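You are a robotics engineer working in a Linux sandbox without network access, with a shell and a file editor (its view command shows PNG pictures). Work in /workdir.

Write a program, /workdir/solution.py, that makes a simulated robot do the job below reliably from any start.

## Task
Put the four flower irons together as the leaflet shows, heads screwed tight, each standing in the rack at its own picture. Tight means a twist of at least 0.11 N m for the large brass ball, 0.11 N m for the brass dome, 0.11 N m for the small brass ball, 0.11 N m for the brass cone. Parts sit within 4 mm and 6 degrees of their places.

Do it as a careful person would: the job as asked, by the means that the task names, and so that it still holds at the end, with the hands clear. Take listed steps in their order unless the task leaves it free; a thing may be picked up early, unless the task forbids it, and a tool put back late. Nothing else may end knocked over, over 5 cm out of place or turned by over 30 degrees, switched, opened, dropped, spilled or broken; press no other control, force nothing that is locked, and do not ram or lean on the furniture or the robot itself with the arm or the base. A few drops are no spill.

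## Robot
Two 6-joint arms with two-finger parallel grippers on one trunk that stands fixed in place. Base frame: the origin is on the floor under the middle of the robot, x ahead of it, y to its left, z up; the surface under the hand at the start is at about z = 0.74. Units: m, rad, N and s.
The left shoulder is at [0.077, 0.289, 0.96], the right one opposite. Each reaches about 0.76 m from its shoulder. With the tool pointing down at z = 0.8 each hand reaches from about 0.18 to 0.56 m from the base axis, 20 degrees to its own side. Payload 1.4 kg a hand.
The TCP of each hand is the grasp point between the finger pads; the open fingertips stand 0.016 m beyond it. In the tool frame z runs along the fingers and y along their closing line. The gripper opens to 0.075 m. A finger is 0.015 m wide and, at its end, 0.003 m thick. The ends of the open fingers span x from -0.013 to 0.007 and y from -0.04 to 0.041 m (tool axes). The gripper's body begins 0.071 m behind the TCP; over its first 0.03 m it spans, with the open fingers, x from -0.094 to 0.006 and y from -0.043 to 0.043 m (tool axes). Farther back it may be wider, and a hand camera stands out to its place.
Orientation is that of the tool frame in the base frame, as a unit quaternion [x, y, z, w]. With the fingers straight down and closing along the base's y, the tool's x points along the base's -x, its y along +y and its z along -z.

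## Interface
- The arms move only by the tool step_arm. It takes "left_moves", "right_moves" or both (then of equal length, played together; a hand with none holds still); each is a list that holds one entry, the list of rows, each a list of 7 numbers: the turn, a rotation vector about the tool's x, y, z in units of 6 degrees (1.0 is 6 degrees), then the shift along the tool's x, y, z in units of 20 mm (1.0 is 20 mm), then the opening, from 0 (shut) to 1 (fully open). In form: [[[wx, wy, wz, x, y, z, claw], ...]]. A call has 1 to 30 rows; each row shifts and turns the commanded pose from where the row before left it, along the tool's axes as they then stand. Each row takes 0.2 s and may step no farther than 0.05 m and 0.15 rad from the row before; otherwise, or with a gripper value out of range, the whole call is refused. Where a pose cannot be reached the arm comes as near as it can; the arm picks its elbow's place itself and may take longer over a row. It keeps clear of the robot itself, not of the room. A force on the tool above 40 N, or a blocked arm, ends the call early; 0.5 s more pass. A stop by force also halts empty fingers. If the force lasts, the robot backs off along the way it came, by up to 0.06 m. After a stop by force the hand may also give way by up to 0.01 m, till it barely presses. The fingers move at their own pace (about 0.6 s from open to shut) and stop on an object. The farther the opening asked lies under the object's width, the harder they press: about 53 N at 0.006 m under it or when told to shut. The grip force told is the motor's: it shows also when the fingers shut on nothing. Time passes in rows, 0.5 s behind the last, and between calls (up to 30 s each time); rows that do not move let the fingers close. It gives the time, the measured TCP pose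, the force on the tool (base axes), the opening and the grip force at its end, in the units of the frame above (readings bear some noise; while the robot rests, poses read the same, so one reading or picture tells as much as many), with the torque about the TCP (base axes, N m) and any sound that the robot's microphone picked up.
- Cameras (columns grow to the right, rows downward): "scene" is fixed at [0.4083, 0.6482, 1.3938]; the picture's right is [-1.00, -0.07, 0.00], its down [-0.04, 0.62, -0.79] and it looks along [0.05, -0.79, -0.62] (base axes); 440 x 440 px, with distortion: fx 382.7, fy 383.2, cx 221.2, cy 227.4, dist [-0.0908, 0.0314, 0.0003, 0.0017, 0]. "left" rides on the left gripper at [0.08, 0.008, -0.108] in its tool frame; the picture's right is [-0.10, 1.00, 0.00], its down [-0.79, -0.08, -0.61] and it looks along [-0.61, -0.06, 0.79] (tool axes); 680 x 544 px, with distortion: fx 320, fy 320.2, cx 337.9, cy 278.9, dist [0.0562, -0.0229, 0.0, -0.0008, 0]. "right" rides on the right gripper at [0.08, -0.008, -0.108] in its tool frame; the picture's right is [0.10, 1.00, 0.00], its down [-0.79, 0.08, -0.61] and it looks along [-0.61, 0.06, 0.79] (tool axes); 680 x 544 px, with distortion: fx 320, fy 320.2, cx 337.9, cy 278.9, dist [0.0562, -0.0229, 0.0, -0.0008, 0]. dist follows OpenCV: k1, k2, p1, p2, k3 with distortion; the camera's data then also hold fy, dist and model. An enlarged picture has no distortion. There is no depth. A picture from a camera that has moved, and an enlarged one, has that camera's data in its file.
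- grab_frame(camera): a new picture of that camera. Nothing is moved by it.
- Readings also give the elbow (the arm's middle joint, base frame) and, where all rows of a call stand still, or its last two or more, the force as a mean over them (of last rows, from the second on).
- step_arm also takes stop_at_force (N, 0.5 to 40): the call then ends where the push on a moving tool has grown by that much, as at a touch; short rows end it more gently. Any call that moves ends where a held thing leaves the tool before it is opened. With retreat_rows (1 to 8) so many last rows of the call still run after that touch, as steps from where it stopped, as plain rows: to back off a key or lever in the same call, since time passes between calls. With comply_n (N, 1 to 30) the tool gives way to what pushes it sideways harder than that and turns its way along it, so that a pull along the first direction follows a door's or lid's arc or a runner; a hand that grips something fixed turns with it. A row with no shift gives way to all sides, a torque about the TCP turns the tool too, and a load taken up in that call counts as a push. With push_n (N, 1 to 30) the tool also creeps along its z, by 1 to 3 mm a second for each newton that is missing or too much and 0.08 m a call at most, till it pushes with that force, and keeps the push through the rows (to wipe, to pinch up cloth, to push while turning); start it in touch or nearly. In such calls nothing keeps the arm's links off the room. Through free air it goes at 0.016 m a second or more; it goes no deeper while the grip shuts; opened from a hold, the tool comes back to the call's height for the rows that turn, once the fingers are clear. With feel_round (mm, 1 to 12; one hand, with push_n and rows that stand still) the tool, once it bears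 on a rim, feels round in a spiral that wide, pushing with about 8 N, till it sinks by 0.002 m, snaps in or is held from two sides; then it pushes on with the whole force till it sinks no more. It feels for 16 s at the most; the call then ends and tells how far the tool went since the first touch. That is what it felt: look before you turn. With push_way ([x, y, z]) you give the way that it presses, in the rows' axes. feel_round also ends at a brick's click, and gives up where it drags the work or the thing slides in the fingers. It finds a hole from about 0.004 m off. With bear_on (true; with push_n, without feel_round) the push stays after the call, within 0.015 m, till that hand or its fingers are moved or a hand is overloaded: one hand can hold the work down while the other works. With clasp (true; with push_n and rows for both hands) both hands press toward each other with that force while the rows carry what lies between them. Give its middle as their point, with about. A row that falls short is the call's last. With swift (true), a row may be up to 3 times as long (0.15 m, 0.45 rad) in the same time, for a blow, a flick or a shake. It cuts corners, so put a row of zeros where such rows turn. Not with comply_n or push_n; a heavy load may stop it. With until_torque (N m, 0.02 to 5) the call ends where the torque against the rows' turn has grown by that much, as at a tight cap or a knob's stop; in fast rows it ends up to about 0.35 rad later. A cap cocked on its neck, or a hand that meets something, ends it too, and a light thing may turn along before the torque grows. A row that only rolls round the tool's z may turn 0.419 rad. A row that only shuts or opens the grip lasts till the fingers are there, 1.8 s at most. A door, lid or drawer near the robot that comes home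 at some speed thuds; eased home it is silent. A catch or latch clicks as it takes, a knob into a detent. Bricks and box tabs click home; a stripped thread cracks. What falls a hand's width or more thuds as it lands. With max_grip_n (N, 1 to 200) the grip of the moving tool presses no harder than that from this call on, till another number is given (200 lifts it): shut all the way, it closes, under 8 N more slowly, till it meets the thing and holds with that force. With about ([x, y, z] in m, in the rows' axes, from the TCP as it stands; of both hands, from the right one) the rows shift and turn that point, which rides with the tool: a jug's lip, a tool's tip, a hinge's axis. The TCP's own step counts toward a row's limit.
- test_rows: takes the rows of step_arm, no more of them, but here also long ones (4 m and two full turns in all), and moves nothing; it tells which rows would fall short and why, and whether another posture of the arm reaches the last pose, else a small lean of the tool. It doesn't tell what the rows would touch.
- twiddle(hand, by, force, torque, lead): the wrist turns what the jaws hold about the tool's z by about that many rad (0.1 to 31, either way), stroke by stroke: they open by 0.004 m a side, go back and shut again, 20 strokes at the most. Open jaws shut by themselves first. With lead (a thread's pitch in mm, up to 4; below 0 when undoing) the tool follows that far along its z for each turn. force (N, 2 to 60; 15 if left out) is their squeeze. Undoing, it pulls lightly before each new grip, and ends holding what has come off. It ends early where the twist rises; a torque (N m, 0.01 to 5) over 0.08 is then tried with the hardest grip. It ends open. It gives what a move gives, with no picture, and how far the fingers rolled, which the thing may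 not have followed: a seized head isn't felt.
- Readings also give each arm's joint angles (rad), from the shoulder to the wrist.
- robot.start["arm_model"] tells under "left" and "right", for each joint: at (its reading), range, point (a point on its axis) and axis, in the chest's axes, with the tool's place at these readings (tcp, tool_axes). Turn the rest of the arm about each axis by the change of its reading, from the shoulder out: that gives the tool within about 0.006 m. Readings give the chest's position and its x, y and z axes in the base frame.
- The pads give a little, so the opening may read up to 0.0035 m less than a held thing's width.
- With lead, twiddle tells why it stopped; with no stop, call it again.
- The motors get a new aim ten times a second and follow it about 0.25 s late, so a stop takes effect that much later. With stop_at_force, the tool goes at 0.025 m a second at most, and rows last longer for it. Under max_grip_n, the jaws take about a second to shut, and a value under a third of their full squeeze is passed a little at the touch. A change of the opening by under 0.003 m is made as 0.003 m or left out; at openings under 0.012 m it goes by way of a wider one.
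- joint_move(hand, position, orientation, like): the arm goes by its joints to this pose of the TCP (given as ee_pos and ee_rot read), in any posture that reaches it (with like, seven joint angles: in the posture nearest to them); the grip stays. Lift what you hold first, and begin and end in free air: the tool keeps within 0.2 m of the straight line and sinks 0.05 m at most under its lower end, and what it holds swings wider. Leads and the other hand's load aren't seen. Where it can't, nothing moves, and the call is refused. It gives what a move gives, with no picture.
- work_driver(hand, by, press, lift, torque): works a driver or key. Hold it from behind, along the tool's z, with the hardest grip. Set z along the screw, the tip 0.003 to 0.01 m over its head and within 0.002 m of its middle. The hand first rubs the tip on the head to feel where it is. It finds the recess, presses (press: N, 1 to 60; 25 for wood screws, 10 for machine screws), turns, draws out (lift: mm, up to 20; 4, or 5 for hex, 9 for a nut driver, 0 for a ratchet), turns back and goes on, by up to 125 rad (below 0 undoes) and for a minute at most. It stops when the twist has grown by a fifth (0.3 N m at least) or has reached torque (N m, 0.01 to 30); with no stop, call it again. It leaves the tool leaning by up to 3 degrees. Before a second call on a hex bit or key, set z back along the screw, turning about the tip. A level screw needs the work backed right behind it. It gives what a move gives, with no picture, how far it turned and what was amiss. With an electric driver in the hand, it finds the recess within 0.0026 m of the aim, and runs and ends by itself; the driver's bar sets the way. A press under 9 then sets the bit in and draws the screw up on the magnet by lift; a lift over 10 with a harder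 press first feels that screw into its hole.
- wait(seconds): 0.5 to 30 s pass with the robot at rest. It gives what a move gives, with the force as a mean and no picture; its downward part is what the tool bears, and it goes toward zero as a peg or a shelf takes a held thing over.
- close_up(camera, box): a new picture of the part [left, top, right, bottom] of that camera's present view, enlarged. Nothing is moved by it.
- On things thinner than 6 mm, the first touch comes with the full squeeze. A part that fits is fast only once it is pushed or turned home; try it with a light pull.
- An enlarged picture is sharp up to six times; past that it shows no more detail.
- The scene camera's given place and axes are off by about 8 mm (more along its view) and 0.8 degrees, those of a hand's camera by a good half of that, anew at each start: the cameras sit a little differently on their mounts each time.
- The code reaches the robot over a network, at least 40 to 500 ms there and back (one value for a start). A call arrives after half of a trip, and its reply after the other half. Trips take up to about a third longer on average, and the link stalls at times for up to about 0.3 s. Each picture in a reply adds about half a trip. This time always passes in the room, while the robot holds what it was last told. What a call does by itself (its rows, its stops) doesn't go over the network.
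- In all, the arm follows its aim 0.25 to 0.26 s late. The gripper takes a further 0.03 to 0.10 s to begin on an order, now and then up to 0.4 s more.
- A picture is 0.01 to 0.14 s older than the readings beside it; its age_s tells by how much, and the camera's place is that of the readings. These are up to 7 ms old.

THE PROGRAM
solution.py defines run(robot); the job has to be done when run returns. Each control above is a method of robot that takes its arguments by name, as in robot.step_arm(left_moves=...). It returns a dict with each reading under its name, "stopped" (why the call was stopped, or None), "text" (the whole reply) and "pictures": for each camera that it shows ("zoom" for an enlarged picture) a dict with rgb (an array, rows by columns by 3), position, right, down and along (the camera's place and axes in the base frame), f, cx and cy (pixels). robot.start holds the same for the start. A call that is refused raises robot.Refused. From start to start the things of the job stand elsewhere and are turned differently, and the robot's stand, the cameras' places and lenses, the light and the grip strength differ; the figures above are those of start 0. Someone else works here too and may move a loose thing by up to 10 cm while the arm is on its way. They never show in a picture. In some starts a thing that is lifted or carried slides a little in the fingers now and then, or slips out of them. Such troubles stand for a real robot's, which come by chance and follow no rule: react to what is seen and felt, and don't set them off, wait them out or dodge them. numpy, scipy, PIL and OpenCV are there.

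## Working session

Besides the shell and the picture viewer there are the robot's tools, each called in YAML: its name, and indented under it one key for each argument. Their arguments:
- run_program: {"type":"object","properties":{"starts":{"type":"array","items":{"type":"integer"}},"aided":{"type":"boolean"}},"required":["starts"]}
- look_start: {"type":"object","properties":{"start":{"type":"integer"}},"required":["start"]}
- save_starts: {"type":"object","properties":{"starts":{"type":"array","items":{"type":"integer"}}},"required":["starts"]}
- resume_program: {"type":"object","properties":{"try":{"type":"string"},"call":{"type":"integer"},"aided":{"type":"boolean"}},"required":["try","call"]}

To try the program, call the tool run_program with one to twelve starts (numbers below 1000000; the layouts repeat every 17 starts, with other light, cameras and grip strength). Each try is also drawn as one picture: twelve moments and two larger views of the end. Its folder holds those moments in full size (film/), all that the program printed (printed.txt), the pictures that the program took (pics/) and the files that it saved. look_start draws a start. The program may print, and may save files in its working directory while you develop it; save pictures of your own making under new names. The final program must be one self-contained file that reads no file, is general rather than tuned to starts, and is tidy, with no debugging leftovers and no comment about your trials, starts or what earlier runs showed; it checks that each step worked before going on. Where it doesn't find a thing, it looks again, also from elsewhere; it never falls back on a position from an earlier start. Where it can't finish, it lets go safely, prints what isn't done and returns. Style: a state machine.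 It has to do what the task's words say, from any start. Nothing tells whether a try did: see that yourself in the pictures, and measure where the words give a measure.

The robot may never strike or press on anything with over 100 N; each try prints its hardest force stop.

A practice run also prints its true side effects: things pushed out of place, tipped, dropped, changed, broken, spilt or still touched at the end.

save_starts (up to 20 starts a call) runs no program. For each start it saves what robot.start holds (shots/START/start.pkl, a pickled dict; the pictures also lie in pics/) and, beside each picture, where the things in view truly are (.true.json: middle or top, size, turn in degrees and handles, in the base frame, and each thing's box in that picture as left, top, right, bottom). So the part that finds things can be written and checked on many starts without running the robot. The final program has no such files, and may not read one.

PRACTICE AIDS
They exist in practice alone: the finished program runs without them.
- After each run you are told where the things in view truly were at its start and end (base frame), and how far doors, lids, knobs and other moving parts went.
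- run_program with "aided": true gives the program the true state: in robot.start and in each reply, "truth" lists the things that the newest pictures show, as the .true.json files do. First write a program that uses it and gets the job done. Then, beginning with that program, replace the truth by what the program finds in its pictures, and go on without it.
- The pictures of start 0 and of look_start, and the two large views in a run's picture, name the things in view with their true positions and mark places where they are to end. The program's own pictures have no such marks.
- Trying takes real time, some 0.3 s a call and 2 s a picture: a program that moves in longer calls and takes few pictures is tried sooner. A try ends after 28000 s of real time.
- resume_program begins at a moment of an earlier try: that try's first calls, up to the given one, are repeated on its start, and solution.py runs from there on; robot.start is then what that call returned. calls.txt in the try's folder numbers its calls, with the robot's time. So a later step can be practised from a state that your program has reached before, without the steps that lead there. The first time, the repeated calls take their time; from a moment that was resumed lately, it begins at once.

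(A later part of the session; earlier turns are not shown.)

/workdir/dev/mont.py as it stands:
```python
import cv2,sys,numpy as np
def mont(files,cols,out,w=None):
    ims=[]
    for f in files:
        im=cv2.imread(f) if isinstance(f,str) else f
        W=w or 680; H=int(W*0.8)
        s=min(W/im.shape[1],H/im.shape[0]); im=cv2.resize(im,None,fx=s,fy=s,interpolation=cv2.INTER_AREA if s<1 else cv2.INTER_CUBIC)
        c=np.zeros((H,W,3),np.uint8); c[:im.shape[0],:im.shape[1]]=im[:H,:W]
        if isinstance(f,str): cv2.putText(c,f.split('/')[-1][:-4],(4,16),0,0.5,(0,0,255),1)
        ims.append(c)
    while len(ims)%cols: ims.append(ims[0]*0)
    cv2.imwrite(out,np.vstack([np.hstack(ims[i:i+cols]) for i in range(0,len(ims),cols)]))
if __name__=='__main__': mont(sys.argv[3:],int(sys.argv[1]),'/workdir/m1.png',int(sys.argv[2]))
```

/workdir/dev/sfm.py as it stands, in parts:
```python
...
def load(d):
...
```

```bash
cd /workdir && cat src/c_parts.py src/d_calibration.py src/e_arm.py
```

```text
# ---------------------------------------------------------------- the parts

class Handle(Turned):
    """A wooden handle with its steel shaft."""

    SHOULDER = 0.099

    def material_at(self, s):
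        return np.where(s < self.SHOULDER + 0.1 * MM, "wood", "grey")


def brass_head(top, rims=()):
    return Turned([(0, 0), (7.74, 0), (7.74, 11)] + top, [(7.74, 0), (7.74, 11), *rims], "brass", (3.28, 0))


HANDLE = Handle([(0, 0), (8.75, 0), (11.35, 3.1), (11.4, 49.7), (9.8, 66.2), (11.4, 82.6), (11.3, 95), (8, 99),
                 (2.6, 99.01), (2.6, 137.4), (1.3, 139), (0, 139.01)], [(8.75, 0), (8, 99), (1.3, 139)], "wood")
GUARD = Turned([(0, 0), (14.1, 0), (14.1, 1.75), (6.05, 1.76), (6.05, 33.9), (0, 33.91)],
               [(14.1, 0), (14.1, 1.75), (6.05, 33.9)], "grey", (3.56, 33.9))
LARGE_BALL = brass_head(arc(26.57, 15.85, 15.85, 11, 180))
DOME = brass_head([(5.05, 11.01), (6.05, 16.5), (15.03, 18.25), (15.03, 20.4), (12.95, 24.55), (9.1, 27.8), (0, 29.2)],
                  [(15.03, 18.25)])
SMALL_BALL = brass_head(arc(19.87, 9.33, 9.33, 18.2, 180))
CONE = brass_head([(3.9, 11.01), (10.4, 15), (10.35, 19.1), (2.5, 40.9), (1.25, 42), (0, 42.4)], [(10.4, 15)])


# ---------------------------------------------------------------- calibration

class Errors:
    """How an arm truly lies against its readings."""

    JOINTS, SAG, PLAY, FLANGE, BASE = slice(0, 6), slice(6, 10), 10, slice(11, 17), slice(17, 22)
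    PRIOR = np.r_[np.full(6, 1.6 * DEG), DEG * np.array([0.07, 0.1, 0.5, 0.5]), 0.05 * DEG,
                  np.full(3, 1.8 * MM), np.full(3, 1.0 * DEG), np.full(3, 6 * MM), np.full(2, 0.5 * DEG)]
    USUAL = np.r_[np.zeros(6), DEG * np.array([0.08, 0, 0.4, 0.1]), 0.08 * DEG, np.zeros(11)]
    READING = 0.8e-3

    def __init__(self, chain):
        self.chain = chain
        self.values = self.USUAL.copy()

    def offsets(self, q, swing=0.0):
        """True joint angles less their readings; swing is the way that the first joint last went."""
        sag = np.r_[0, self.values[self.SAG], 0] * self.chain.loads(q)
        return self.values[self.JOINTS] + sag - np.eye(6)[0] * self.values[self.PLAY] * swing

    def flange(self):
        return Pose().nudged(self.values[self.FLANGE])

    def stand(self):
        shift, tilt = np.split(self.values[self.BASE], [3])
        return Pose().turned(rot(np.r_[tilt, 0]), self.chain.base).shifted(shift)

    def pose(self, q, swing=0.0):
        """The tool's true pose at these readings."""
        return self.stand() @ self.chain.pose(q + self.offsets(q, swing)) @ self.flange()

    def solve(self, pose):
        """The readings at which the tool has these true poses, and the room left to the limits."""
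        q, _ = self.chain.solve(self.stand().inv() @ pose @ self.flange().inv())
        readings = q - self.offsets(q)
        return readings, np.minimum(_, self.chain.solve(self.chain.pose(readings))[1])

    def slopes(self, q, swing, about):
        """How a point that rides on the tool shifts and turns with each value."""
        joints, tool = self.chain.twists(q + self.offsets(q, swing), about), self.pose(q, swing)

        def rigid(axes, origin):
            return np.block([[axes, np.cross(axes.T, about - origin).T], [np.zeros((3, 3)), axes]])

        return np.c_[joints, (joints * self.chain.loads(q))[:, 1:5], -swing * joints[:, 0],
                     rigid(tool.R, tool.p), rigid(np.eye(3), self.chain.base)[:, :5]]

    def jitter(self, q, about):
        """The covariance of such a point's pose that comes from the readings' coarseness."""
        joints = self.chain.twists(q, about)
        return joints @ joints.T * self.READING ** 2


class Calibration:
    """Finds both arms' errors and the rack's place from all the hand cameras' views of the rack."""

    SIZE = len(Errors.PRIOR)

    def __init__(self, errors):
        self.errors = errors
        self.racks, self.views = [], []
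        self.covariance = np.diag(np.tile(Errors.PRIOR, 2) ** 2)

    def rack(self, index=-1):
        x, y, z, yaw = self.racks[index]
        return Pose(spin(2, yaw), [x, y, z])

    def new_rack(self, pose):
        """Begin with the rack at another place; earlier views keep the place that they saw."""
        self.racks.append(np.r_[pose.p[:2], TABLE_Z, heading(pose.R[:, 0])])

    def add(self, picture, found):
        middle = found.pose @ Pose(p=Rack.middle)
        doubt = np.linalg.inv(found.information + np.eye(6)) + spread(0.3 * MM, 0.06 * DEG)
        doubt += self.errors[picture.hand].jitter(picture.joints, middle.p)
        self.views.append((picture.hand, picture.joints, picture.swing, picture.tool.inv() @ middle,
                           len(self.racks) - 1, np.linalg.inv(doubt)))
        self.solve()

    def slopes(self, hand, q, swing, about):
        slope = np.zeros((6, 2 * self.SIZE + 4 * len(self.racks)))
        first = HANDS.index(hand) * self.SIZE
        slope[:, first:first + self.SIZE] = self.errors[hand].slopes(q, swing, about)
        return slope

    def solve(self):
        size = 2 * self.SIZE
        for _ in range(3):
            weights = np.r_[np.tile(Errors.PRIOR, 2), np.tile([0.3, 0.3, 0.5 * MM, 1], len(self.racks))] ** -2.0
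            drift = np.concatenate([self.errors[hand].values - Errors.USUAL for hand in HANDS]
                                   + [[0, 0, rack[2] - TABLE_Z, 0] for rack in self.racks])
            normal, pull = np.diag(weights), -weights * drift
            for hand, q, swing, in_hand, index, information in self.views:
                seen = self.errors[hand].pose(q, swing) @ in_hand
                miss = seen.minus(self.rack(index) @ Pose(p=Rack.middle))
                slope = self.slopes(hand, q, swing, seen.p)
                slope[[0, 1, 2, 5], size + 4 * index + np.arange(4)] = -1
                if len(self.views) > 8:
                    information = information / (1 + miss @ information @ miss / 40)
                normal += slope.T @ information @ slope
                pull -= slope.T @ information @ miss
            self.covariance = np.linalg.inv(normal)
            step = self.covariance @ pull
            for hand, part in zip(HANDS, np.split(step[:size], 2)):
                self.errors[hand].values = self.errors[hand].values + part
            self.racks = list(self.racks + step[size:].reshape(-1, 4))

    def doubt(self, picture, about):
        """The covariance, against the rack, of a pose at this point as the picture shows it."""
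        slope = self.slopes(picture.hand, picture.joints, picture.swing, about)
        slope[[0, 1, 2, 5], np.arange(-4, 0)] = -1
        slope[:3, -1] = -np.cross(UP, about - self.rack().p)
        jitter = self.errors[picture.hand].jitter(picture.joints, about)
        return slope @ self.covariance @ slope.T + jitter + spread(0.5 * MM, 0.15 * DEG)


# ---------------------------------------------------------------- the arms

class Link:
    """The robot's calls, and its newest readings."""

    def __init__(self, robot):
        self.robot, self.readings = robot, dict(robot.start)

    def call(self, name, **arguments):
        reply = getattr(self.robot, name)(**arguments)
        self.readings.update(reply)
        return reply


class Arm:
    """One arm: moves its tool to true poses, works its fingers and takes its pictures."""

    OPEN = 0.075
    BAND = np.array([2.0, 5.5, 3.0, 3.0, 3.0, 3.5]) * 1e-3

    def __init__(self, link, name):
        self.link, self.name = link, name
        self.chain = Chain(link.readings["arm_model"][name], np.array(link.readings["chest position"]))
        self.errors = Errors(self.chain)
        self.mount, self.tint = Pose(), np.zeros(2)
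        self.q, self.swing = self.chain.angles(self.reading("joint angles")), 0.0
        self.aim, self.slack, self.claw = self.q, np.zeros(6), 1.0
        self.update()

    def reading(self, what):
        return self.link.readings[f"{self.name}_{what}"]

    def update(self):
        q = self.chain.angles(self.reading("joint angles"))
        told = self.chain.pose(q).p
        q = q + np.linalg.pinv(self.chain.twists(q, told)[:3]) @ (self.reading("ee_pos") - told)
        self.swing = float(np.clip(self.swing + (q[0] - self.q[0]) / (0.1 * DEG), -1, 1))
        self.q = q

    @property
    def pose(self):
        return self.errors.pose(self.q, self.swing)

    @property
    def width(self):
        return self.reading("grip_width")

    def play(self, path, **options):
        """Take the command along a path of joint readings; tells why it was stopped, if it was."""
        path = np.r_[[self.aim], path]
        poses = self.chain.pose(path)
        steps = poses[:-1].inv() @ poses[1:]
        rows = np.c_[rotvec(steps.R) / (6 * DEG), steps.p / 0.02, np.full(len(path) - 1, self.claw)]
        for first in range(0, len(rows), 30):
            reply = self.link.call("step_arm", **{f"{self.name}_moves": [rows[first:first + 30].tolist()]}, **options)
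            self.update()
            if reply["stopped"]:
                self.aim, self.slack = self.q, np.zeros(6)
                return reply["stopped"]
        for change in np.diff(path, axis=0):
            self.slack = np.clip(self.slack + change, -self.BAND, self.BAND)
        self.aim = path[-1]
        return None

    def paced(self, path, pace, turn):
        """A dense path thinned to rows of at most this shift and turn, eased at both ends."""
        poses = self.chain.pose(path)
        steps = poses[:-1].inv() @ poses[1:]
        cost = np.maximum(np.linalg.norm(steps.p, axis=1) / pace, np.linalg.norm(rotvec(steps.R), axis=1) / turn)
        run = np.r_[0, np.cumsum(np.maximum(cost, np.abs(np.diff(path, axis=0)).max(1) / 0.2) + 1e-9)]
        count = int(np.ceil(run[-1]))
        lengths = np.r_[0.5, np.ones(count - 1), 0.5] if count > 3 else np.ones(count)
        marks = np.cumsum(lengths) / lengths.sum() * run[-1]
        return np.array([np.interp(marks, run, column) for column in path.T]).T

    def sweep(self, corners, pace=0.04, turn=0.13):
        """Move the joints in straight lines through these readings."""
        corners = np.r_[[self.aim], corners]
        path = np.concatenate([np.linspace(a, b, 40) for a, b in zip(corners, corners[1:])])
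        return self.play(self.paced(path, pace, turn))

    def glide(self, goal, pace=0.008, turn=0.08, **options):
        """Move the tool in a straight line to a true pose, allowing for the joints' friction."""
        start, shares = self.pose, np.linspace(0, 1, 12)
        path, _ = self.errors.solve(stack([start.towards(goal, share) for share in shares]))
        lag = self.BAND * np.tanh((path - path[0]) / self.BAND)
        offset = np.outer(np.maximum(1 - 3 * shares, 0), self.aim - path[0])
        return self.play(self.paced(path + lag + offset, pace, turn), **options)

    def nudge(self, twist, about=None, give=(1, 1, 1, 1, 1, 1), **options):
        """Shift and turn the tool a little from where it has got to, taking up the joints' slack."""
        joints = self.chain.twists(self.q, self.pose.p if about is None else about)
        weighted = joints / np.reshape(give, (6, 1))
        change = np.linalg.solve(weighted.T @ weighted + 1e-6 * np.eye(6), weighted.T @ (twist / np.array(give)))
        urge = np.clip(np.abs(change) / 1.5e-3, 0, 1) ** 2
        goal = self.aim + change + 0.7 * urge * (self.BAND * np.sign(change) - self.slack)
        return self.play(self.paced(np.linspace(self.aim, goal, 4), 0.003, 0.03), **options)

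    def settle(self, goal, within=0.8 * MM, tries=6):
        """Correct the tool till it is read at the goal; tells how far off it still is."""
        for _ in range(tries):
            miss = goal.minus(self.pose)
            if norm(miss[:3]) < within and norm(miss[3:]) < 0.8 * DEG:
                break
            self.nudge(miss)
        return norm(goal.p - self.pose.p)

    def grip(self, width, force=None):
        """Open or shut the fingers to a width, or on a thing with at most this force."""
        self.claw = float(np.clip(width / self.OPEN, 0, 1))
        self.play([self.aim], **({"max_grip_n": force} if force else {}))

    def develop(self, data):
        picture = Picture(data, self.tint)
        picture.hand, picture.joints, picture.swing, picture.tool = self.name, self.q, self.swing, self.pose
        picture.pose = picture.tool @ self.mount @ self.chain.pose(self.q).inv() @ picture.told
        picture.hidden |= Fingers(self.width).shadow(picture, picture.tool)
        return picture

    def look(self):
        data = self.link.call("grab_frame", camera=self.name)["pictures"][self.name]
        self.update()
        return self.develop(data)

    def camera(self, tool):
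        return tool @ self.lens

    def zoom(self, points, margin):
        """An enlarged picture that holds these points with a margin (m) round them."""
        local = self.camera(self.pose).local(points)
        uv = local[:, :2] / local[:, 2:] * self.focal + self.centre
        half = np.ptp(uv, axis=0) / 2 + margin * self.focal / local[:, 2].min()
        half = np.clip((half / self.centre).max(), max(1 / 6, 0.2 * MM * self.focal / local[:, 2].min()), 0.95) * self.size / 2
        middle = np.clip((uv.min(0) + uv.max(0)) / 2, half, self.size - half)
        box = np.rint(np.r_[middle - half, middle + half]).tolist()
        data = self.link.call("close_up", camera=self.name, box=box)["pictures"]["zoom"]
        self.update()
        return self.develop(data)

    def find_fingers(self, data):
        """Learn the picture's tint, and where the camera sits, from the open fingers."""
        colours = log_colours(np.ascontiguousarray(data["rgb"]), 1)
        rows, cols = colours.shape[:2]
        body = colours[int(0.82 * rows):int(0.95 * rows), int(0.3 * cols):int(0.7 * cols), 1:]
        self.tint = np.median(body, (0, 1)) + [0.13, 0.035]
        picture = Picture(data, self.tint)
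        picture.pose = self.chain.pose(self.q).inv() @ picture.told
        found = fit(Fingers(self.width), Pose(), spread(4 * MM, 0.4 * DEG), [picture], tries=3000)
        self.mount = found.pose.inv()
        self.lens = self.mount @ picture.pose
        self.focal, self.centre, self.size = picture.f, picture.centre, picture.size
        return found.support
```

```bash
cd /workdir && cat dev/exp.py dev/src.py; cat solution.py
```

```text
from src import *
import time,json,os
LOG=None
def say(*a):
    global LOG
    if LOG is None: LOG=open('log.txt','w')
    print(*a,file=LOG,flush=True)
class DevLink(Link):
    n=0; truth=None
    def call(s,name,**k):
        s.n+=1; r=super().call(name,**k)
        if r.get('truth'): s.truth=r['truth']
        if name not in('grab_frame','close_up'):
            extra=[l for l in r['text'].split('\n') if not l.startswith(('left_','right_','chest','time_s','left joints','right joints','truth'))]
            h=k.get('hand') or ('left' if 'left_moves' in k else 'right')
            if s.loud or extra: say('  #',s.n,name,h,'t',r['time_s'],r[h+'_ee_pos'],'F',r[h+'_force'],'T',r[h+'_torque'],'w',r[h+'_grip_width'],r[h+'_gripper_force'],extra)
            if s.strict and ('out of reach' in r['text'] or r['stopped']): raise SystemExit('abort: '+str(extra)[:300])
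        return r
    loud=False; strict=False
def mm(x): return (np.asarray(x)*1e3).round(1)
def tw(x): return (np.asarray(x)*[1e3,1e3,1e3,57.3,57.3,57.3]).round(1)
def axes(az,p,r=0): return hand_axes(az*DEG,p*DEG,r*DEG)
class Exp:
    def __init__(s,robot,state=None):
        if state:
            st=pickle.load(open(state,'rb')); s.__dict__.update(st); s.link.robot=robot; s.link.readings.update(robot.start); return
        s.link=DevLink(robot); s.link.truth=robot.start.get('truth'); s.arms={h:Arm(s.link,h) for h in HANDS}
        for h in HANDS: say(h,'fingers',s.arms[h].find_fingers(robot.start['pictures'][h]),tw(s.arms[h].mount.minus(Pose())))
        s.cal=Calibration({h:s.arms[h].errors for h in HANDS}); s.T0=list(s.link.truth)
    def save(s,name='state.pkl'):
        r=s.link.robot; s.link.robot=None; pics=s.link.readings.pop('pictures',None)
        pickle.dump(dict(s.__dict__),open(name,'wb')); s.link.robot=r; say('saved',name,'at call',s.link.n)
    def things(s,name,T=None): return [t for t in (T or s.link.truth) if t['name']==name]
    def show(s,*names):
        for t in s.link.truth:
            if any(n in t['name'] for n in names): say('    T',t['name'],t['centre'],t['yaw'],t['tilt'],{k:v for k,v in t.items() if k not in('name','centre','size','yaw','tilt','foot_top_z','box')})
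    def go(s,h,pose,via=()):
        a=s.arms[h]; q,room=a.errors.solve(stack([*via,pose]))
        if room.min()<0: say('UNREACHABLE',h,pose.p,room); return False
        a.sweep(q); return True
    def park(s,h):
        sg=1 if h=='left' else -1; s.go(h,Pose(axes(10*sg,0),[0.27,0.36*sg,0.99]))
    def calibrate(s,n=9):
        t=s.things('iron rack',s.T0)[0]; P=Pose(spin(2,t['yaw']*DEG),t['centre'][:2]+[0.74]); s.cal.new_rack(P); s.cal.solve(); rng=np.random.default_rng(1); s.park('left')
        for h in ('right','left'):
            a=s.arms[h]; k=0
            while k<n:
                X=P.at([rng.uniform(-.08,.08),0,0.04]); az=heading(X-a.chain.base)/DEG+rng.uniform(-45,45)
                R=axes(az,rng.uniform(-25,55),rng.uniform(-80,80)*(rng.random()<0.6))
                p=X-R@(np.array([0.08,0,-0.108])+np.array([-0.42,0,0.91])*rng.uniform(0.25,0.38)); T=Pose(R,p)
                if p[2]<0.87 or T.at([.08,0,-.108])[2]<0.87 or p[0]>0.58 or T.at([-0.09,0,-0.08])[0]>0.62 or T.at([.08,0,-.108])[0]<0.2: continue
                if a.errors.solve(T)[1]<0.08: continue
                s.go(h,T); pic=a.look(); k+=1
                cov=s.cal.doubt(pic,s.cal.rack().at(Rack.middle)) if len(s.cal.views) else spread(20*MM,3*DEG)
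                if k<3: cov=spread(20*MM,3*DEG)
                F=fit(Rack(),s.cal.rack(),cov,[pic],tries=4000 if k<4 else 1500)
                say(h,k,'sup %.2f seen %.2f'%(F.support,F.seen),tw(F.pose.minus(s.cal.rack())),'sd',tw(np.sqrt(np.diag(cov))))
                if F.support>0.7: s.cal.add(pic,F)
            s.park(h)
        say('rack',s.cal.racks,'truth',t['centre'],t['yaw'])
        for h in HANDS: say(h,(s.arms[h].errors.values/Errors.PRIOR).round(1))
def keep(pic,name,**k):
    pickle.dump(dict(rgb=pic.rgb,f=pic.f,centre=pic.centre,pose=pic.pose,tool=pic.tool,hidden=np.packbits(pic.hidden),tint=None,hand=pic.hand,**k),open(name+'.pk','wb'))
def unkeep(name,fmax=1e9):
    d=pickle.load(open(name,'rb')); R=d['pose'].R; hid=np.unpackbits(d['hidden'])[:d['rgb'][...,0].size].reshape(d['rgb'].shape[:2])
    if d['f']>fmax:
        k=0.5; d['rgb']=cv2.resize(d['rgb'],None,fx=k,fy=k,interpolation=cv2.INTER_AREA); d['f']*=k; d['centre']=(d['centre']+0.5)*k-0.5; hid=cv2.resize(hid,d['rgb'].shape[1::-1])
    pic=Picture(dict(rgb=d['rgb'],f=d['f'],cx=d['centre'][0],cy=d['centre'][1],right=R[:,0],down=R[:,1],along=R[:,2],position=d['pose'].p),d['tnt'])
    pic.hidden=hid; pic.tool=d['tool']; pic.d=d; return pic
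SH={'iron handle':HANDLE,'heat guard':GUARD,'large brass ball':LARGE_BALL,'brass dome':DOME,'small brass ball':SMALL_BALL,'brass cone':CONE}
def gauge(e):
    t=e.things('iron rack',e.T0)[0]; return e.cal.rack()@Pose(spin(2,t['yaw']*DEG),t['centre'][:2]+[0.74]).inv()
NOV=[0]
def seefit(a,shape,guess,cov,pic=None,front=(),tag='',pts=None):
    pic=pic or a.zoom(guess.at([[0,0,0],[0,0,shape.length]]) if pts is None else pts,0.03)
    F=fit(shape,guess,cov,[pic],front); NOV[0]+=1
    cv2.imwrite('ov_%02d_%s.png'%(NOV[0],tag),overlay(pic,[(shape,F.pose)],in_front=front))
    say('  fit',NOV[0],tag,'sup %.2f seen %.2f'%(F.support,F.seen),tw(F.pose.minus(guess)),'sd',tw(np.sqrt(np.diag(np.linalg.inv(F.information+np.linalg.inv(cov))))))
    return F,pic
def grasp(part,s,depth,R): return Pose(R,part.at([0,0,s])-R@[0,0,depth])
def put_handle(e,t,hole,tilt=-28):
    a=e.arms['left']; G=gauge(e); hd=t['yaw']+90; ax=G.R@spin(2,hd*DEG)@EX
    P=along(G.at(t['centre'])-ax*0.0695,ax); T=grasp(P,0.086,0.009,axes(heading(ax)/DEG,tilt)); a.grip(0.042)
    e.go('left',T.shifted(UP*0.03-0.01*ax),via=[Pose(axes(hd,0),T.p+[-.02,0,.12])])
    F,_=seefit(a,HANDLE,P,spread([3*MM,3*MM,1*MM],[0.3*DEG,0.3*DEG,2*DEG]),tag='lying'); P=F.pose
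    T=grasp(P,0.086,0.0105,axes(heading(P.axis)/DEG,tilt)); a.glide(T); say('at grasp',tw(a.pose.minus(T))); say('settled',mm(a.settle(T)))
    a.grip(0,40); held=a.pose.inv()@P; say('width',a.width,a.reading('gripper_force'))
    a.glide(a.pose.shifted(UP*0.03-0.01*ax))
    H=e.cal.rack().at([Rack.HOLES_X[hole],0,Rack.TOP]); az=heading(H-a.chain.base)
    def tool_for(held,foot):
        R=axes(az/DEG,90+tilt); R=turning(R@held.axis,UP)@R; return Pose(R,foot-R@held.p)
    e.go('left',tool_for(held,H+UP*0.02),via=[Pose(axes(hd,10),T.p+[-.02,0,.13]),tool_for(held,H+UP*0.07-0.04*EX)])
    pic=a.look(); F,_=seefit(a,HANDLE,a.pose@held,spread(1.5*MM,1.5*DEG),pic=pic,tag='held'); held=a.pose.inv()@F.pose; say('held',mm(held.p),held.axis)
    a.glide(tool_for(held,H+UP*0.005),pace=0.004)
    for i in range(4):
        pic=a.look(); F,_=seefit(a,HANDLE,a.pose@held,spread(0.5*MM,0.5*DEG),pic=pic,tag='held')
        R,_=seefit(a,Rack(),e.cal.rack(),e.cal.doubt(pic,e.cal.rack().at(Rack.middle)),pic=pic,tag='rack',front=[(HANDLE,F.pose)])
        miss=np.r_[R.pose.at([Rack.HOLES_X[hole],0,Rack.TOP+0.004])-F.pose.p,rotvec(turning(F.pose.axis,UP))]; say('miss',tw(miss))
        if norm(miss[:2])<0.0008: break
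        a.nudge(miss,F.pose.p)
    e.link.loud=True; T=a.pose
    for dz in (10,20,30,38,44,50):
        st=a.glide(T.shifted(-UP*dz*MM),pace=0.004); say(dz,st,tw(a.pose.minus(T)),'foot',mm((a.pose@held).p-H))
    a.grip(0.045); a.glide(a.pose.shifted(-0.04*a.pose.axis)); pic=a.look(); e.show('handle','rack'); e.link.loud=False
    return H
def truepose(e,t):
    G=gauge(e); sh=SH[t['name']]; assert t['tilt']<3
    return along(G.at(np.array(t['centre'])-UP*sh.length/2),UP)
def pick_upright(e,h,t,s,depth,pitch,force=40,daz=0):
    a=e.arms[h]; sh=SH[t['name']]; P=truepose(e,t); az=heading(P.p-a.chain.base)/DEG+daz; R=axes(az,pitch); a.grip(2*sh.radius_at(s)+0.02)
    T=grasp(P,s,depth,R); e.go(h,T.shifted(UP*0.02-0.02*T.axis),via=[Pose(axes(az,20),T.p+[0,0,.16])])
    F,_=seefit(a,sh,P,spread([3*MM,3*MM,1*MM],0.3*DEG),tag='stand'); P=F.pose
    T=grasp(P,s,depth,R); a.glide(T); say('settled',mm(a.settle(T))); a.grip(0,force); held=a.pose.inv()@P; say('width',a.width,a.reading('gripper_force'))
    a.glide(a.pose.shifted(UP*0.05)); return held
def hover(e,h,sh,held,hole,front=(),daz=0,gap=0.004):
    a=e.arms[h]; HP=along(e.cal.rack().at([Rack.HOLES_X[hole],0,0.0125]),UP); tip=HP.at([0,0,HANDLE.length]); az=heading(tip-a.chain.base)/DEG+daz
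    def tool_for(held,foot):
        R=axes(az,angle_between(held.axis,-UP)/DEG); R=turning(R@held.axis,UP)@R; return Pose(R,foot-R@held.p)
    T=tool_for(held,tip+UP*0.02); e.go(h,T,via=[a.pose.shifted(UP*0.15),T.shifted(UP*0.02-0.04*EX)])
    pic=a.look(); F,_=seefit(a,sh,a.pose@held,spread(1.5*MM,2*DEG),tag='held'); held=a.pose.inv()@F.pose; say('held',mm(held.p),held.axis)
    a.glide(tool_for(held,tip+UP*gap),pace=0.004)
    for i in range(5):
        pic=a.zoom([tip+UP*0.03,tip-UP*0.07],0.015); F,_=seefit(a,sh,a.pose@held,spread(0.5*MM,0.5*DEG),pic=pic,tag='held')
        R,_=seefit(a,HANDLE,HP,spread([1.5*MM,1.5*MM,1*MM],0.7*DEG),pic=pic,tag='handle',front=[(sh,F.pose)]+[(GUARD,HP@Pose(p=[0,0,0.099]))]*len(front))
        miss=np.r_[R.pose.at([0,0,HANDLE.length+gap])-F.pose.p,rotvec(turning(F.pose.axis,UP))]; say('miss',tw(miss))
        if norm(miss[:2])<0.0007: break
        a.nudge(miss,F.pose.p)
    return held,R.pose
def near(e,name,xy): return min(e.things(name,e.T0),key=lambda t:norm(np.array(t['centre'][:2])-xy))
def stairs(e,a,sh,held,measure,gaps,tag=''):
    """measure(pic,F)-> target point for the foot at zero gap"""
    for gap in gaps:
        pic=measure(None,None); F,_=seefit(a,sh,a.pose@held,spread(0.6*MM,0.6*DEG),pic=pic,tag='held'); tgt=measure(pic,F)
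        miss=np.r_[tgt+UP*gap*MM-F.pose.p,rotvec(turning(F.pose.axis,UP))]; say('stair: off',mm(F.pose.p-tgt),'tilt',tw(miss)[3:5])
        T=a.pose; a.nudge(miss,F.pose.p); say('   went',tw(a.pose.minus(T)),'asked',tw(miss))
    return tgt
def put_handle2(e,t,hole,tilt=-28):
    a=e.arms['left']; G=gauge(e); hd=t['yaw']+90; ax=G.R@spin(2,hd*DEG)@EX
    P=along(G.at(t['centre'])-ax*0.0695,ax); T=grasp(P,0.086,0.009,axes(heading(ax)/DEG,tilt)); a.grip(0.042)
    e.go('left',T.shifted(UP*0.03-0.01*ax),via=[Pose(axes(hd,0),T.p+[-.02,0,.12])])
    F,_=seefit(a,HANDLE,P,spread([3*MM,3*MM,1*MM],[0.3*DEG,0.3*DEG,2*DEG]),tag='lying'); P=F.pose
    T=grasp(P,0.086,0.0105,axes(heading(P.axis)/DEG,tilt)); a.glide(T); say('settled',mm(a.settle(T)))
    a.grip(0,40); held=a.pose.inv()@P; say('width',a.width,a.reading('gripper_force'))
    a.glide(a.pose.shifted(UP*0.03-0.01*ax))
    H=e.cal.rack().at([Rack.HOLES_X[hole],0,Rack.TOP]); az=heading(H-a.chain.base)
    def tool_for(held,foot):
        R=axes(az/DEG,90+tilt); R=turning(R@held.axis,UP)@R; return Pose(R,foot-R@held.p)
    e.go('left',tool_for(held,H+UP*0.04),via=[Pose(axes(hd,10),T.p+[-.02,0,.13]),tool_for(held,H+UP*0.07-0.04*EX)])
    pic=a.look(); F,_=seefit(a,HANDLE,a.pose@held,spread(1.5*MM,1.5*DEG),pic=pic,tag='held'); held=a.pose.inv()@F.pose
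    a.glide(tool_for(held,H+UP*0.022),pace=0.004)
    def measure(pic,F):
        if pic is None: return a.look()
        R,_=seefit(a,Rack(),e.cal.rack(),e.cal.doubt(pic,e.cal.rack().at(Rack.middle)),pic=pic,tag='rack',front=[(HANDLE,F.pose)])
        return R.pose.at([Rack.HOLES_X[hole],0,Rack.TOP])-0.0015*unit(flat(H-a.chain.base))
    stairs(e,a,HANDLE,held,measure,(12,5,-8))
    a.nudge(np.r_[0,0,H[2]-0.038-(a.pose@held).p[2],0,0,0]); say('foot',mm((a.pose@held).p-H))
    a.grip(0.045); a.glide(a.pose.shifted(-0.05*a.pose.axis)); pic=a.look(); e.show('handle','rack')
    a.glide(a.pose.shifted(-0.05*a.pose.axis),pace=0.02)
    return H
def hover2(e,h,sh,held,hole,gaps,front=(),daz=0):
    a=e.arms[h]; HP=along(e.cal.rack().at([Rack.HOLES_X[hole],0,0.0125]),UP); tip=HP.at([0,0,HANDLE.length]); az=heading(tip-a.chain.base)/DEG+daz
    def tool_for(held,foot):
        R=axes(az,angle_between(held.axis,-UP)/DEG); R=turning(R@held.axis,UP)@R; return Pose(R,foot-R@held.p)
    T=tool_for(held,tip+UP*0.035); e.go(h,T,via=[T.shifted(-UP*0.09-0.1*EX),T.shifted(UP*0.005-0.05*EX)])
    F,_=seefit(a,sh,a.pose@held,spread(1.5*MM,2*DEG),tag='held'); held=a.pose.inv()@F.pose; say('held',mm(held.p),held.axis)
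    a.glide(tool_for(held,tip+UP*0.02),pace=0.004)
    def measure(pic,F):
        if pic is None: return a.zoom([tip+UP*0.04,tip-UP*0.07],0.015)
        R,_=seefit(a,HANDLE,HP,spread([1.5*MM,1.5*MM,1*MM],0.7*DEG),pic=pic,tag='handle',front=[(sh,F.pose)]+[(GUARD,HP@Pose(p=[0,0,0.099]))]*len(front))
        e.HP=R.pose; return R.pose.at([0,0,HANDLE.length])
    stairs(e,a,sh,held,measure,gaps)
    return held,e.HP
def snap(a,HP,name,lo=0.11,hi=0.17):
    pic=a.zoom([HP.at([0,0,lo]),HP.at([0,0,hi])],0.01); cv2.imwrite(name+'.png',pic.rgb[...,::-1]); return pic
def rel(e,head='dome'):
    T=e.link.truth; hd=[t for t in T if head in t['name']]; hs=[t for t in T if 'iron handle' in t['name'] and t['tilt']<60]
    if hd and hs:
        a,b=hd[0],hs[0]; say('   REL yaw',(a['yaw']-b['yaw'])%360,'head',a['yaw'],'handle',b['yaw'],'dist',mm(norm(np.array(a['centre'])-b['centre'])),b['centre'],b['tilt'])
def stroke(a,axis,angle,step=0.15,**k):
    T=a.pose; n=int(abs(angle)/0.05)+1; poses=stack([T.turned(rot(axis.axis*angle*i/n),axis.p) for i in range(n+1)])
    path,room=a.errors.solve(poses); lag=a.BAND*np.tanh((path-path[0])/a.BAND)
    return a.play(a.paced(np.r_[[a.aim],(path+lag)[1:]],0.02,step),**k)
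def take_out(e,h,hole,s=0.060,p=70,depth=0.012,head=DOME):
    a=e.arms[h]; HP=along(e.cal.rack().at([Rack.HOLES_X[hole],0,0.0125]),UP); az=heading(HP.p-a.chain.base)/DEG; a.grip(0.04)
    T=grasp(HP,s,depth,axes(az,p)); back=-unit(flat(T.axis))
    e.go(h,T.shifted(0.035*back+0.01*UP),via=[T.shifted(0.07*back+0.08*UP)])
    F,_=seefit(a,HANDLE,HP,spread([1.5*MM,1.5*MM,1*MM],0.5*DEG),pic=a.look(),tag='inrack',front=[(Rack(),e.cal.rack()),(GUARD,HP@Pose(p=[0,0,0.099]))])
    HP=along(np.r_[F.pose.at([0,0,s])[:2],HP.p[2]],UP); T=grasp(HP,s,depth,axes(az,p)); a.glide(T); say('settled',mm(a.settle(T)))
    e.link.loud=True; a.grip(0,25); held=a.pose.inv()@HP; T=a.pose
    for dz in (10,25,45):
        a.glide(T.shifted(UP*dz*MM),pace=0.004); say('lift',tw(a.pose.minus(T))); a.look(); e.show('rack'); rel(e)
    a.grip(0,200); return held
def stroke2(a,frames,step=0.13,**k):
    path,room=a.errors.solve(stack(frames)); 
    if room.min()<0: say('stroke room',room.min())
    slack=a.slack.copy(); out=[a.aim]
    for d,q in zip(np.diff(path,axis=0),path[1:]):
        slack=np.clip(slack+2*d,-a.BAND,a.BAND); out.append(q+slack)
    return a.play(a.paced(np.array(out),0.02,step),**k)
import glob,sys,json,pickle
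def text(upto='z'): return ''.join(open(f).read() for f in sorted(glob.glob('/workdir/src/*.py')) if f.split('/')[-1][0]<=upto)
for f in sorted(glob.glob('/workdir/src/*.py')): exec(compile(open(f).read(),f,'exec'),globals())
np.set_printoptions(precision=4,suppress=True,linewidth=200)
def loadpic(f,tint=(0.17,0.03)):
    d=json.load(open(f[:-3]+'json')); d['rgb']=cv2.imread(f)[...,::-1]; return Picture(d,tint)
def tint_of(f):
    c=log_colours(cv2.imread(f)[...,::-1],1)[440:520,200:480].reshape(-1,3); return np.median(c,0)[1:]+[0.13,0.035]
def overlay(pic,items,crop=None,scale=1,in_front=()):
    im=cv2.resize(np.ascontiguousarray(pic.rgb[...,::-1]),None,fx=scale,fy=scale,interpolation=cv2.INTER_CUBIC); U=[]
    for shape,pose in items:
        s=Sight(pic,shape,pose,pose.p,in_front,4)
        if len(s.uv)==0: continue
        g,ok=s.offsets(3); U.append(s.uv)
        for u,o,gg in zip(s.uv,ok,g): cv2.circle(im,tuple(int(x) for x in ((u+0.5)*scale-0.5)*16),12,(0,255,0) if o and abs(gg)<1.5 else (0,0,255),-1,cv2.LINE_AA,4)
    if crop and U:
        U=np.vstack(U)*scale; a=np.maximum(U.min(0)-crop,0).astype(int); b=(U.max(0)+crop).astype(int); im=im[a[1]:b[1],a[0]:b[0]]
    return im
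from mont import mont
import sys; sys.path.insert(0,'/workdir/dev')
from exp import *
def run(robot):
    e=Exp(robot,'/workdir/runs/022_start5/state_15.pkl'); a=e.arms['left']; r=e.arms['right']
    HD=e.HD; N=e.N; e.link.loud=False; e.link.strict=False
    def top(HD,psi,up=0): R=turning(UP,HD.axis)@axes(40+psi,0); return grasp(HD,0.0193+up,0.007,R)
    def arcs(A,B,p0,p1): return [top(A.towards(B,s),p0+(p1-p0)*s) for s in np.linspace(0,1,30)]
    def rd():
        J=a.chain.twists(a.q,a.chain.pose(a.q).p); tau=J.T@np.r_[a.reading('force'),a.reading('torque')]
        return 'tau6 %.2f'%tau[5],'lag6 %.1f'%((a.aim-a.q)[5]/DEG),'Tz %.2f'%(a.reading('torque')@a.pose.axis),a.width,a.reading('gripper_force'),'holder Tz %.2f'%(r.reading('torque')@a.pose.axis)
    def see(HD,tag):
        pic=a.zoom(HD.at([[0,0,-0.05],[0,0,0.03]]),0.02); F=fit(DOME,HD,spread(2.5*MM,0.3*DEG),[pic]); cv2.imwrite(tag+'.png',overlay(pic,[(DOME,F.pose)]))
        if F.support<0.3: raise SystemExit('lost')
        return Pose(N.R,F.pose.p)
    P0,P1=20,-40
    for k,f in enumerate((6,6,12,12,18,18,25,25,32,32,40,40,50,50,200,200,200)):
        HD=see(HD,'a%02d'%k); a.settle(top(HD,P0),1.2*MM,2)
        a.grip(0,f)
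        M=Pose(N.R,N.at([0,0,N.local(HD.p)[2]])); stroke2(a,arcs(HD,M,P0,P1)); say(f,'end ',mm(a.pose.p-top(M,P1).p),*rd())
        a.grip(0.042); HD=see(M,'b%02d'%k); rel(e); stroke2(a,arcs(HD,HD,P1,P0))
    for k in range(2):
        stroke2(a,arcs(HD,HD,P0,P1)); say('free',*rd()); stroke2(a,arcs(HD,HD,P1,P0))
```

```bash
cd /workdir && ls runs shots/0 shots/0/pics runs/009_start2 | head -120; python3 -c "
import json
d=json.load(open('shots/0/pics/000_scene.true.json'))
for t in (d if isinstance(d,list) else d['things']): print(t)
"
```

```text
runs:
002_start10
003_start14
004_start0
005_start0
006_start0
006_start5
007_start0
007_start5
008_start2
008_start5
009_start2
009_start5
010_start5
011_start5
012_start5
013_start5
014_start5
015_start5
016_start5
017_start5
018_start5
019_start5
020_start5
021_start5
022_start5
023_start5

runs/009_start2:
calls.txt
film
film.png
fing_left_0.pk
fing_left_20.pk
fing_left_45.pk
fing_left_75.pk
fing_right_0.pk
fing_right_20.pk
fing_right_45.pk
fing_right_75.pk
fingz_left_0.pk
fingz_left_20.pk
fingz_left_45.pk
fingz_left_75.pk
fingz_right_0.pk
fingz_right_20.pk
fingz_right_45.pk
fingz_right_75.pk
log.txt
part_00.pk
part_01.pk
part_02.pk
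part_03.pk
part_04.pk
part_05.pk
part_06.pk
part_07.pk
part_08.pk
part_09.pk
part_10.pk
part_11.pk
part_12.pk
part_13.pk
part_14.pk
part_15.pk
part_16.pk
part_17.pk
part_18.pk
part_19.pk
part_20.pk
part_21.pk
part_22.pk
part_23.pk
part_24.pk
part_25.pk
part_26.pk
part_27.pk
part_28.pk
part_29.pk
part_30.pk
part_31.pk
part_32.pk
part_33.pk
part_34.pk
part_35.pk
part_36.pk
part_37.pk
part_38.pk
part_39.pk
part_40.pk
part_41.pk
pics
printed.txt
solution.py
state.pkl

shots/0:
pics
start.pkl

shots/0/pics:
000_left.json
000_left.png
000_left.true.json
000_right.json
000_right.png
000_right.true.json
000_scene.json
000_scene.png
000_scene.true.json
{'name': 'iron rack', 'centre': [0.597, -0.013, 0.764], 'size': [0.3, 0.09, 0.048], 'yaw': -89.0, 'tilt': 0, 'foot_top_z': [0.74, 0.788], 'box': [141, 222, 199, 323]}
{'name': 'iron handle', 'centre': [0.459, 0.218, 0.757], 'size': [0.023, 0.023, 0.139], 'yaw': -102.0, 'tilt': 90, 'foot_top_z': [0.744, 0.77], 'box': [188, 345, 258, 368]}
{'name': 'heat guard', 'centre': [0.338, -0.24, 0.757], 'size': [0.028, 0.028, 0.034], 'yaw': 10.0, 'tilt': 0, 'foot_top_z': [0.74, 0.774], 'box': [273, 211, 281, 220]}
{'name': 'iron handle', 'centre': [0.448, 0.164, 0.757], 'size': [0.023, 0.023, 0.139], 'yaw': -102.0, 'tilt': 90, 'foot_top_z': [0.744, 0.77], 'box': [197, 323, 265, 344]}
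{'name': 'heat guard', 'centre': [0.622, -0.266, 0.757], 'size': [0.028, 0.028, 0.034], 'yaw': -33.0, 'tilt': 0, 'foot_top_z': [0.74, 0.774], 'box': [176, 203, 185, 216]}
{'name': 'iron handle', 'centre': [0.438, 0.113, 0.757], 'size': [0.023, 0.023, 0.139], 'yaw': -102.0, 'tilt': 90, 'foot_top_z': [0.744, 0.77], 'box': [205, 305, 269, 325]}
{'name': 'heat guard', 'centre': [0.601, -0.37, 0.757], 'size': [0.028, 0.028, 0.034], 'yaw': 88.0, 'tilt': 0, 'foot_top_z': [0.74, 0.774], 'box': [188, 185, 197, 197]}
{'name': 'iron handle', 'centre': [0.427, 0.059, 0.757], 'size': [0.023, 0.023, 0.139], 'yaw': -102.0, 'tilt': 90, 'foot_top_z': [0.744, 0.77], 'box': [213, 287, 274, 305]}
{'name': 'heat guard', 'centre': [0.493, -0.368, 0.757], 'size': [0.028, 0.028, 0.034], 'yaw': 124.0, 'tilt': 0, 'foot_top_z': [0.74, 0.774], 'box': [222, 185, 231, 198]}
{'name': 'large brass ball', 'centre': [0.434, -0.181, 0.762], 'size': [0.032, 0.032, 0.042], 'yaw': 20.0, 'tilt': 73, 'foot_top_z': [0.74, 0.783], 'box': [235, 220, 251, 233]}
{'name': 'brass dome', 'centre': [0.505, -0.037, 0.755], 'size': [0.03, 0.03, 0.03], 'yaw': 98.0, 'tilt': 0, 'foot_top_z': [0.74, 0.769], 'box': [206, 257, 218, 271]}
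{'name': 'small brass ball', 'centre': [0.349, -0.168, 0.749], 'size': [0.019, 0.019, 0.03], 'yaw': 114.0, 'tilt': 85, 'foot_top_z': [0.735, 0.763]}
{'name': 'brass cone', 'centre': [0.4, -0.013, 0.749], 'size': [0.021, 0.021, 0.043], 'yaw': -152.0, 'tilt': 110, 'foot_top_z': [0.732, 0.766], 'box': [245, 270, 262, 279]}
{'name': 'peg board', 'centre': [0.435, -0.178, 0.748], 'size': [0.235, 0.05, 0.016], 'yaw': -84.0, 'tilt': 0, 'foot_top_z': [0.74, 0.756], 'box': [232, 207, 255, 263]}
{'name': 'handle rest', 'centre': [0.422, 0.143, 0.745], 'size': [0.215, 0.085, 0.01], 'yaw': -102.0, 'tilt': 0, 'foot_top_z': [0.74, 0.75], 'box': [208, 288, 270, 378]}
{'name': 'stem sleeve', 'centre': [0.364, 0.35, 0.759], 'size': [0.011, 0.011, 0.022], 'yaw': -90.0, 'tilt': 0, 'foot_top_z': [0.748, 0.77], 'box': [270, 419, 277, 431]}
```

```bash
cd /workdir && python3 dev/mont.py 3 660 shots/0/pics/000_scene.png shots/0/pics/000_left.png shots/0/pics/000_right.png shots/6/pics/000_scene.png shots/6/pics/000_left.png shots/6/pics/000_right.png
```

```text
(no output)
```

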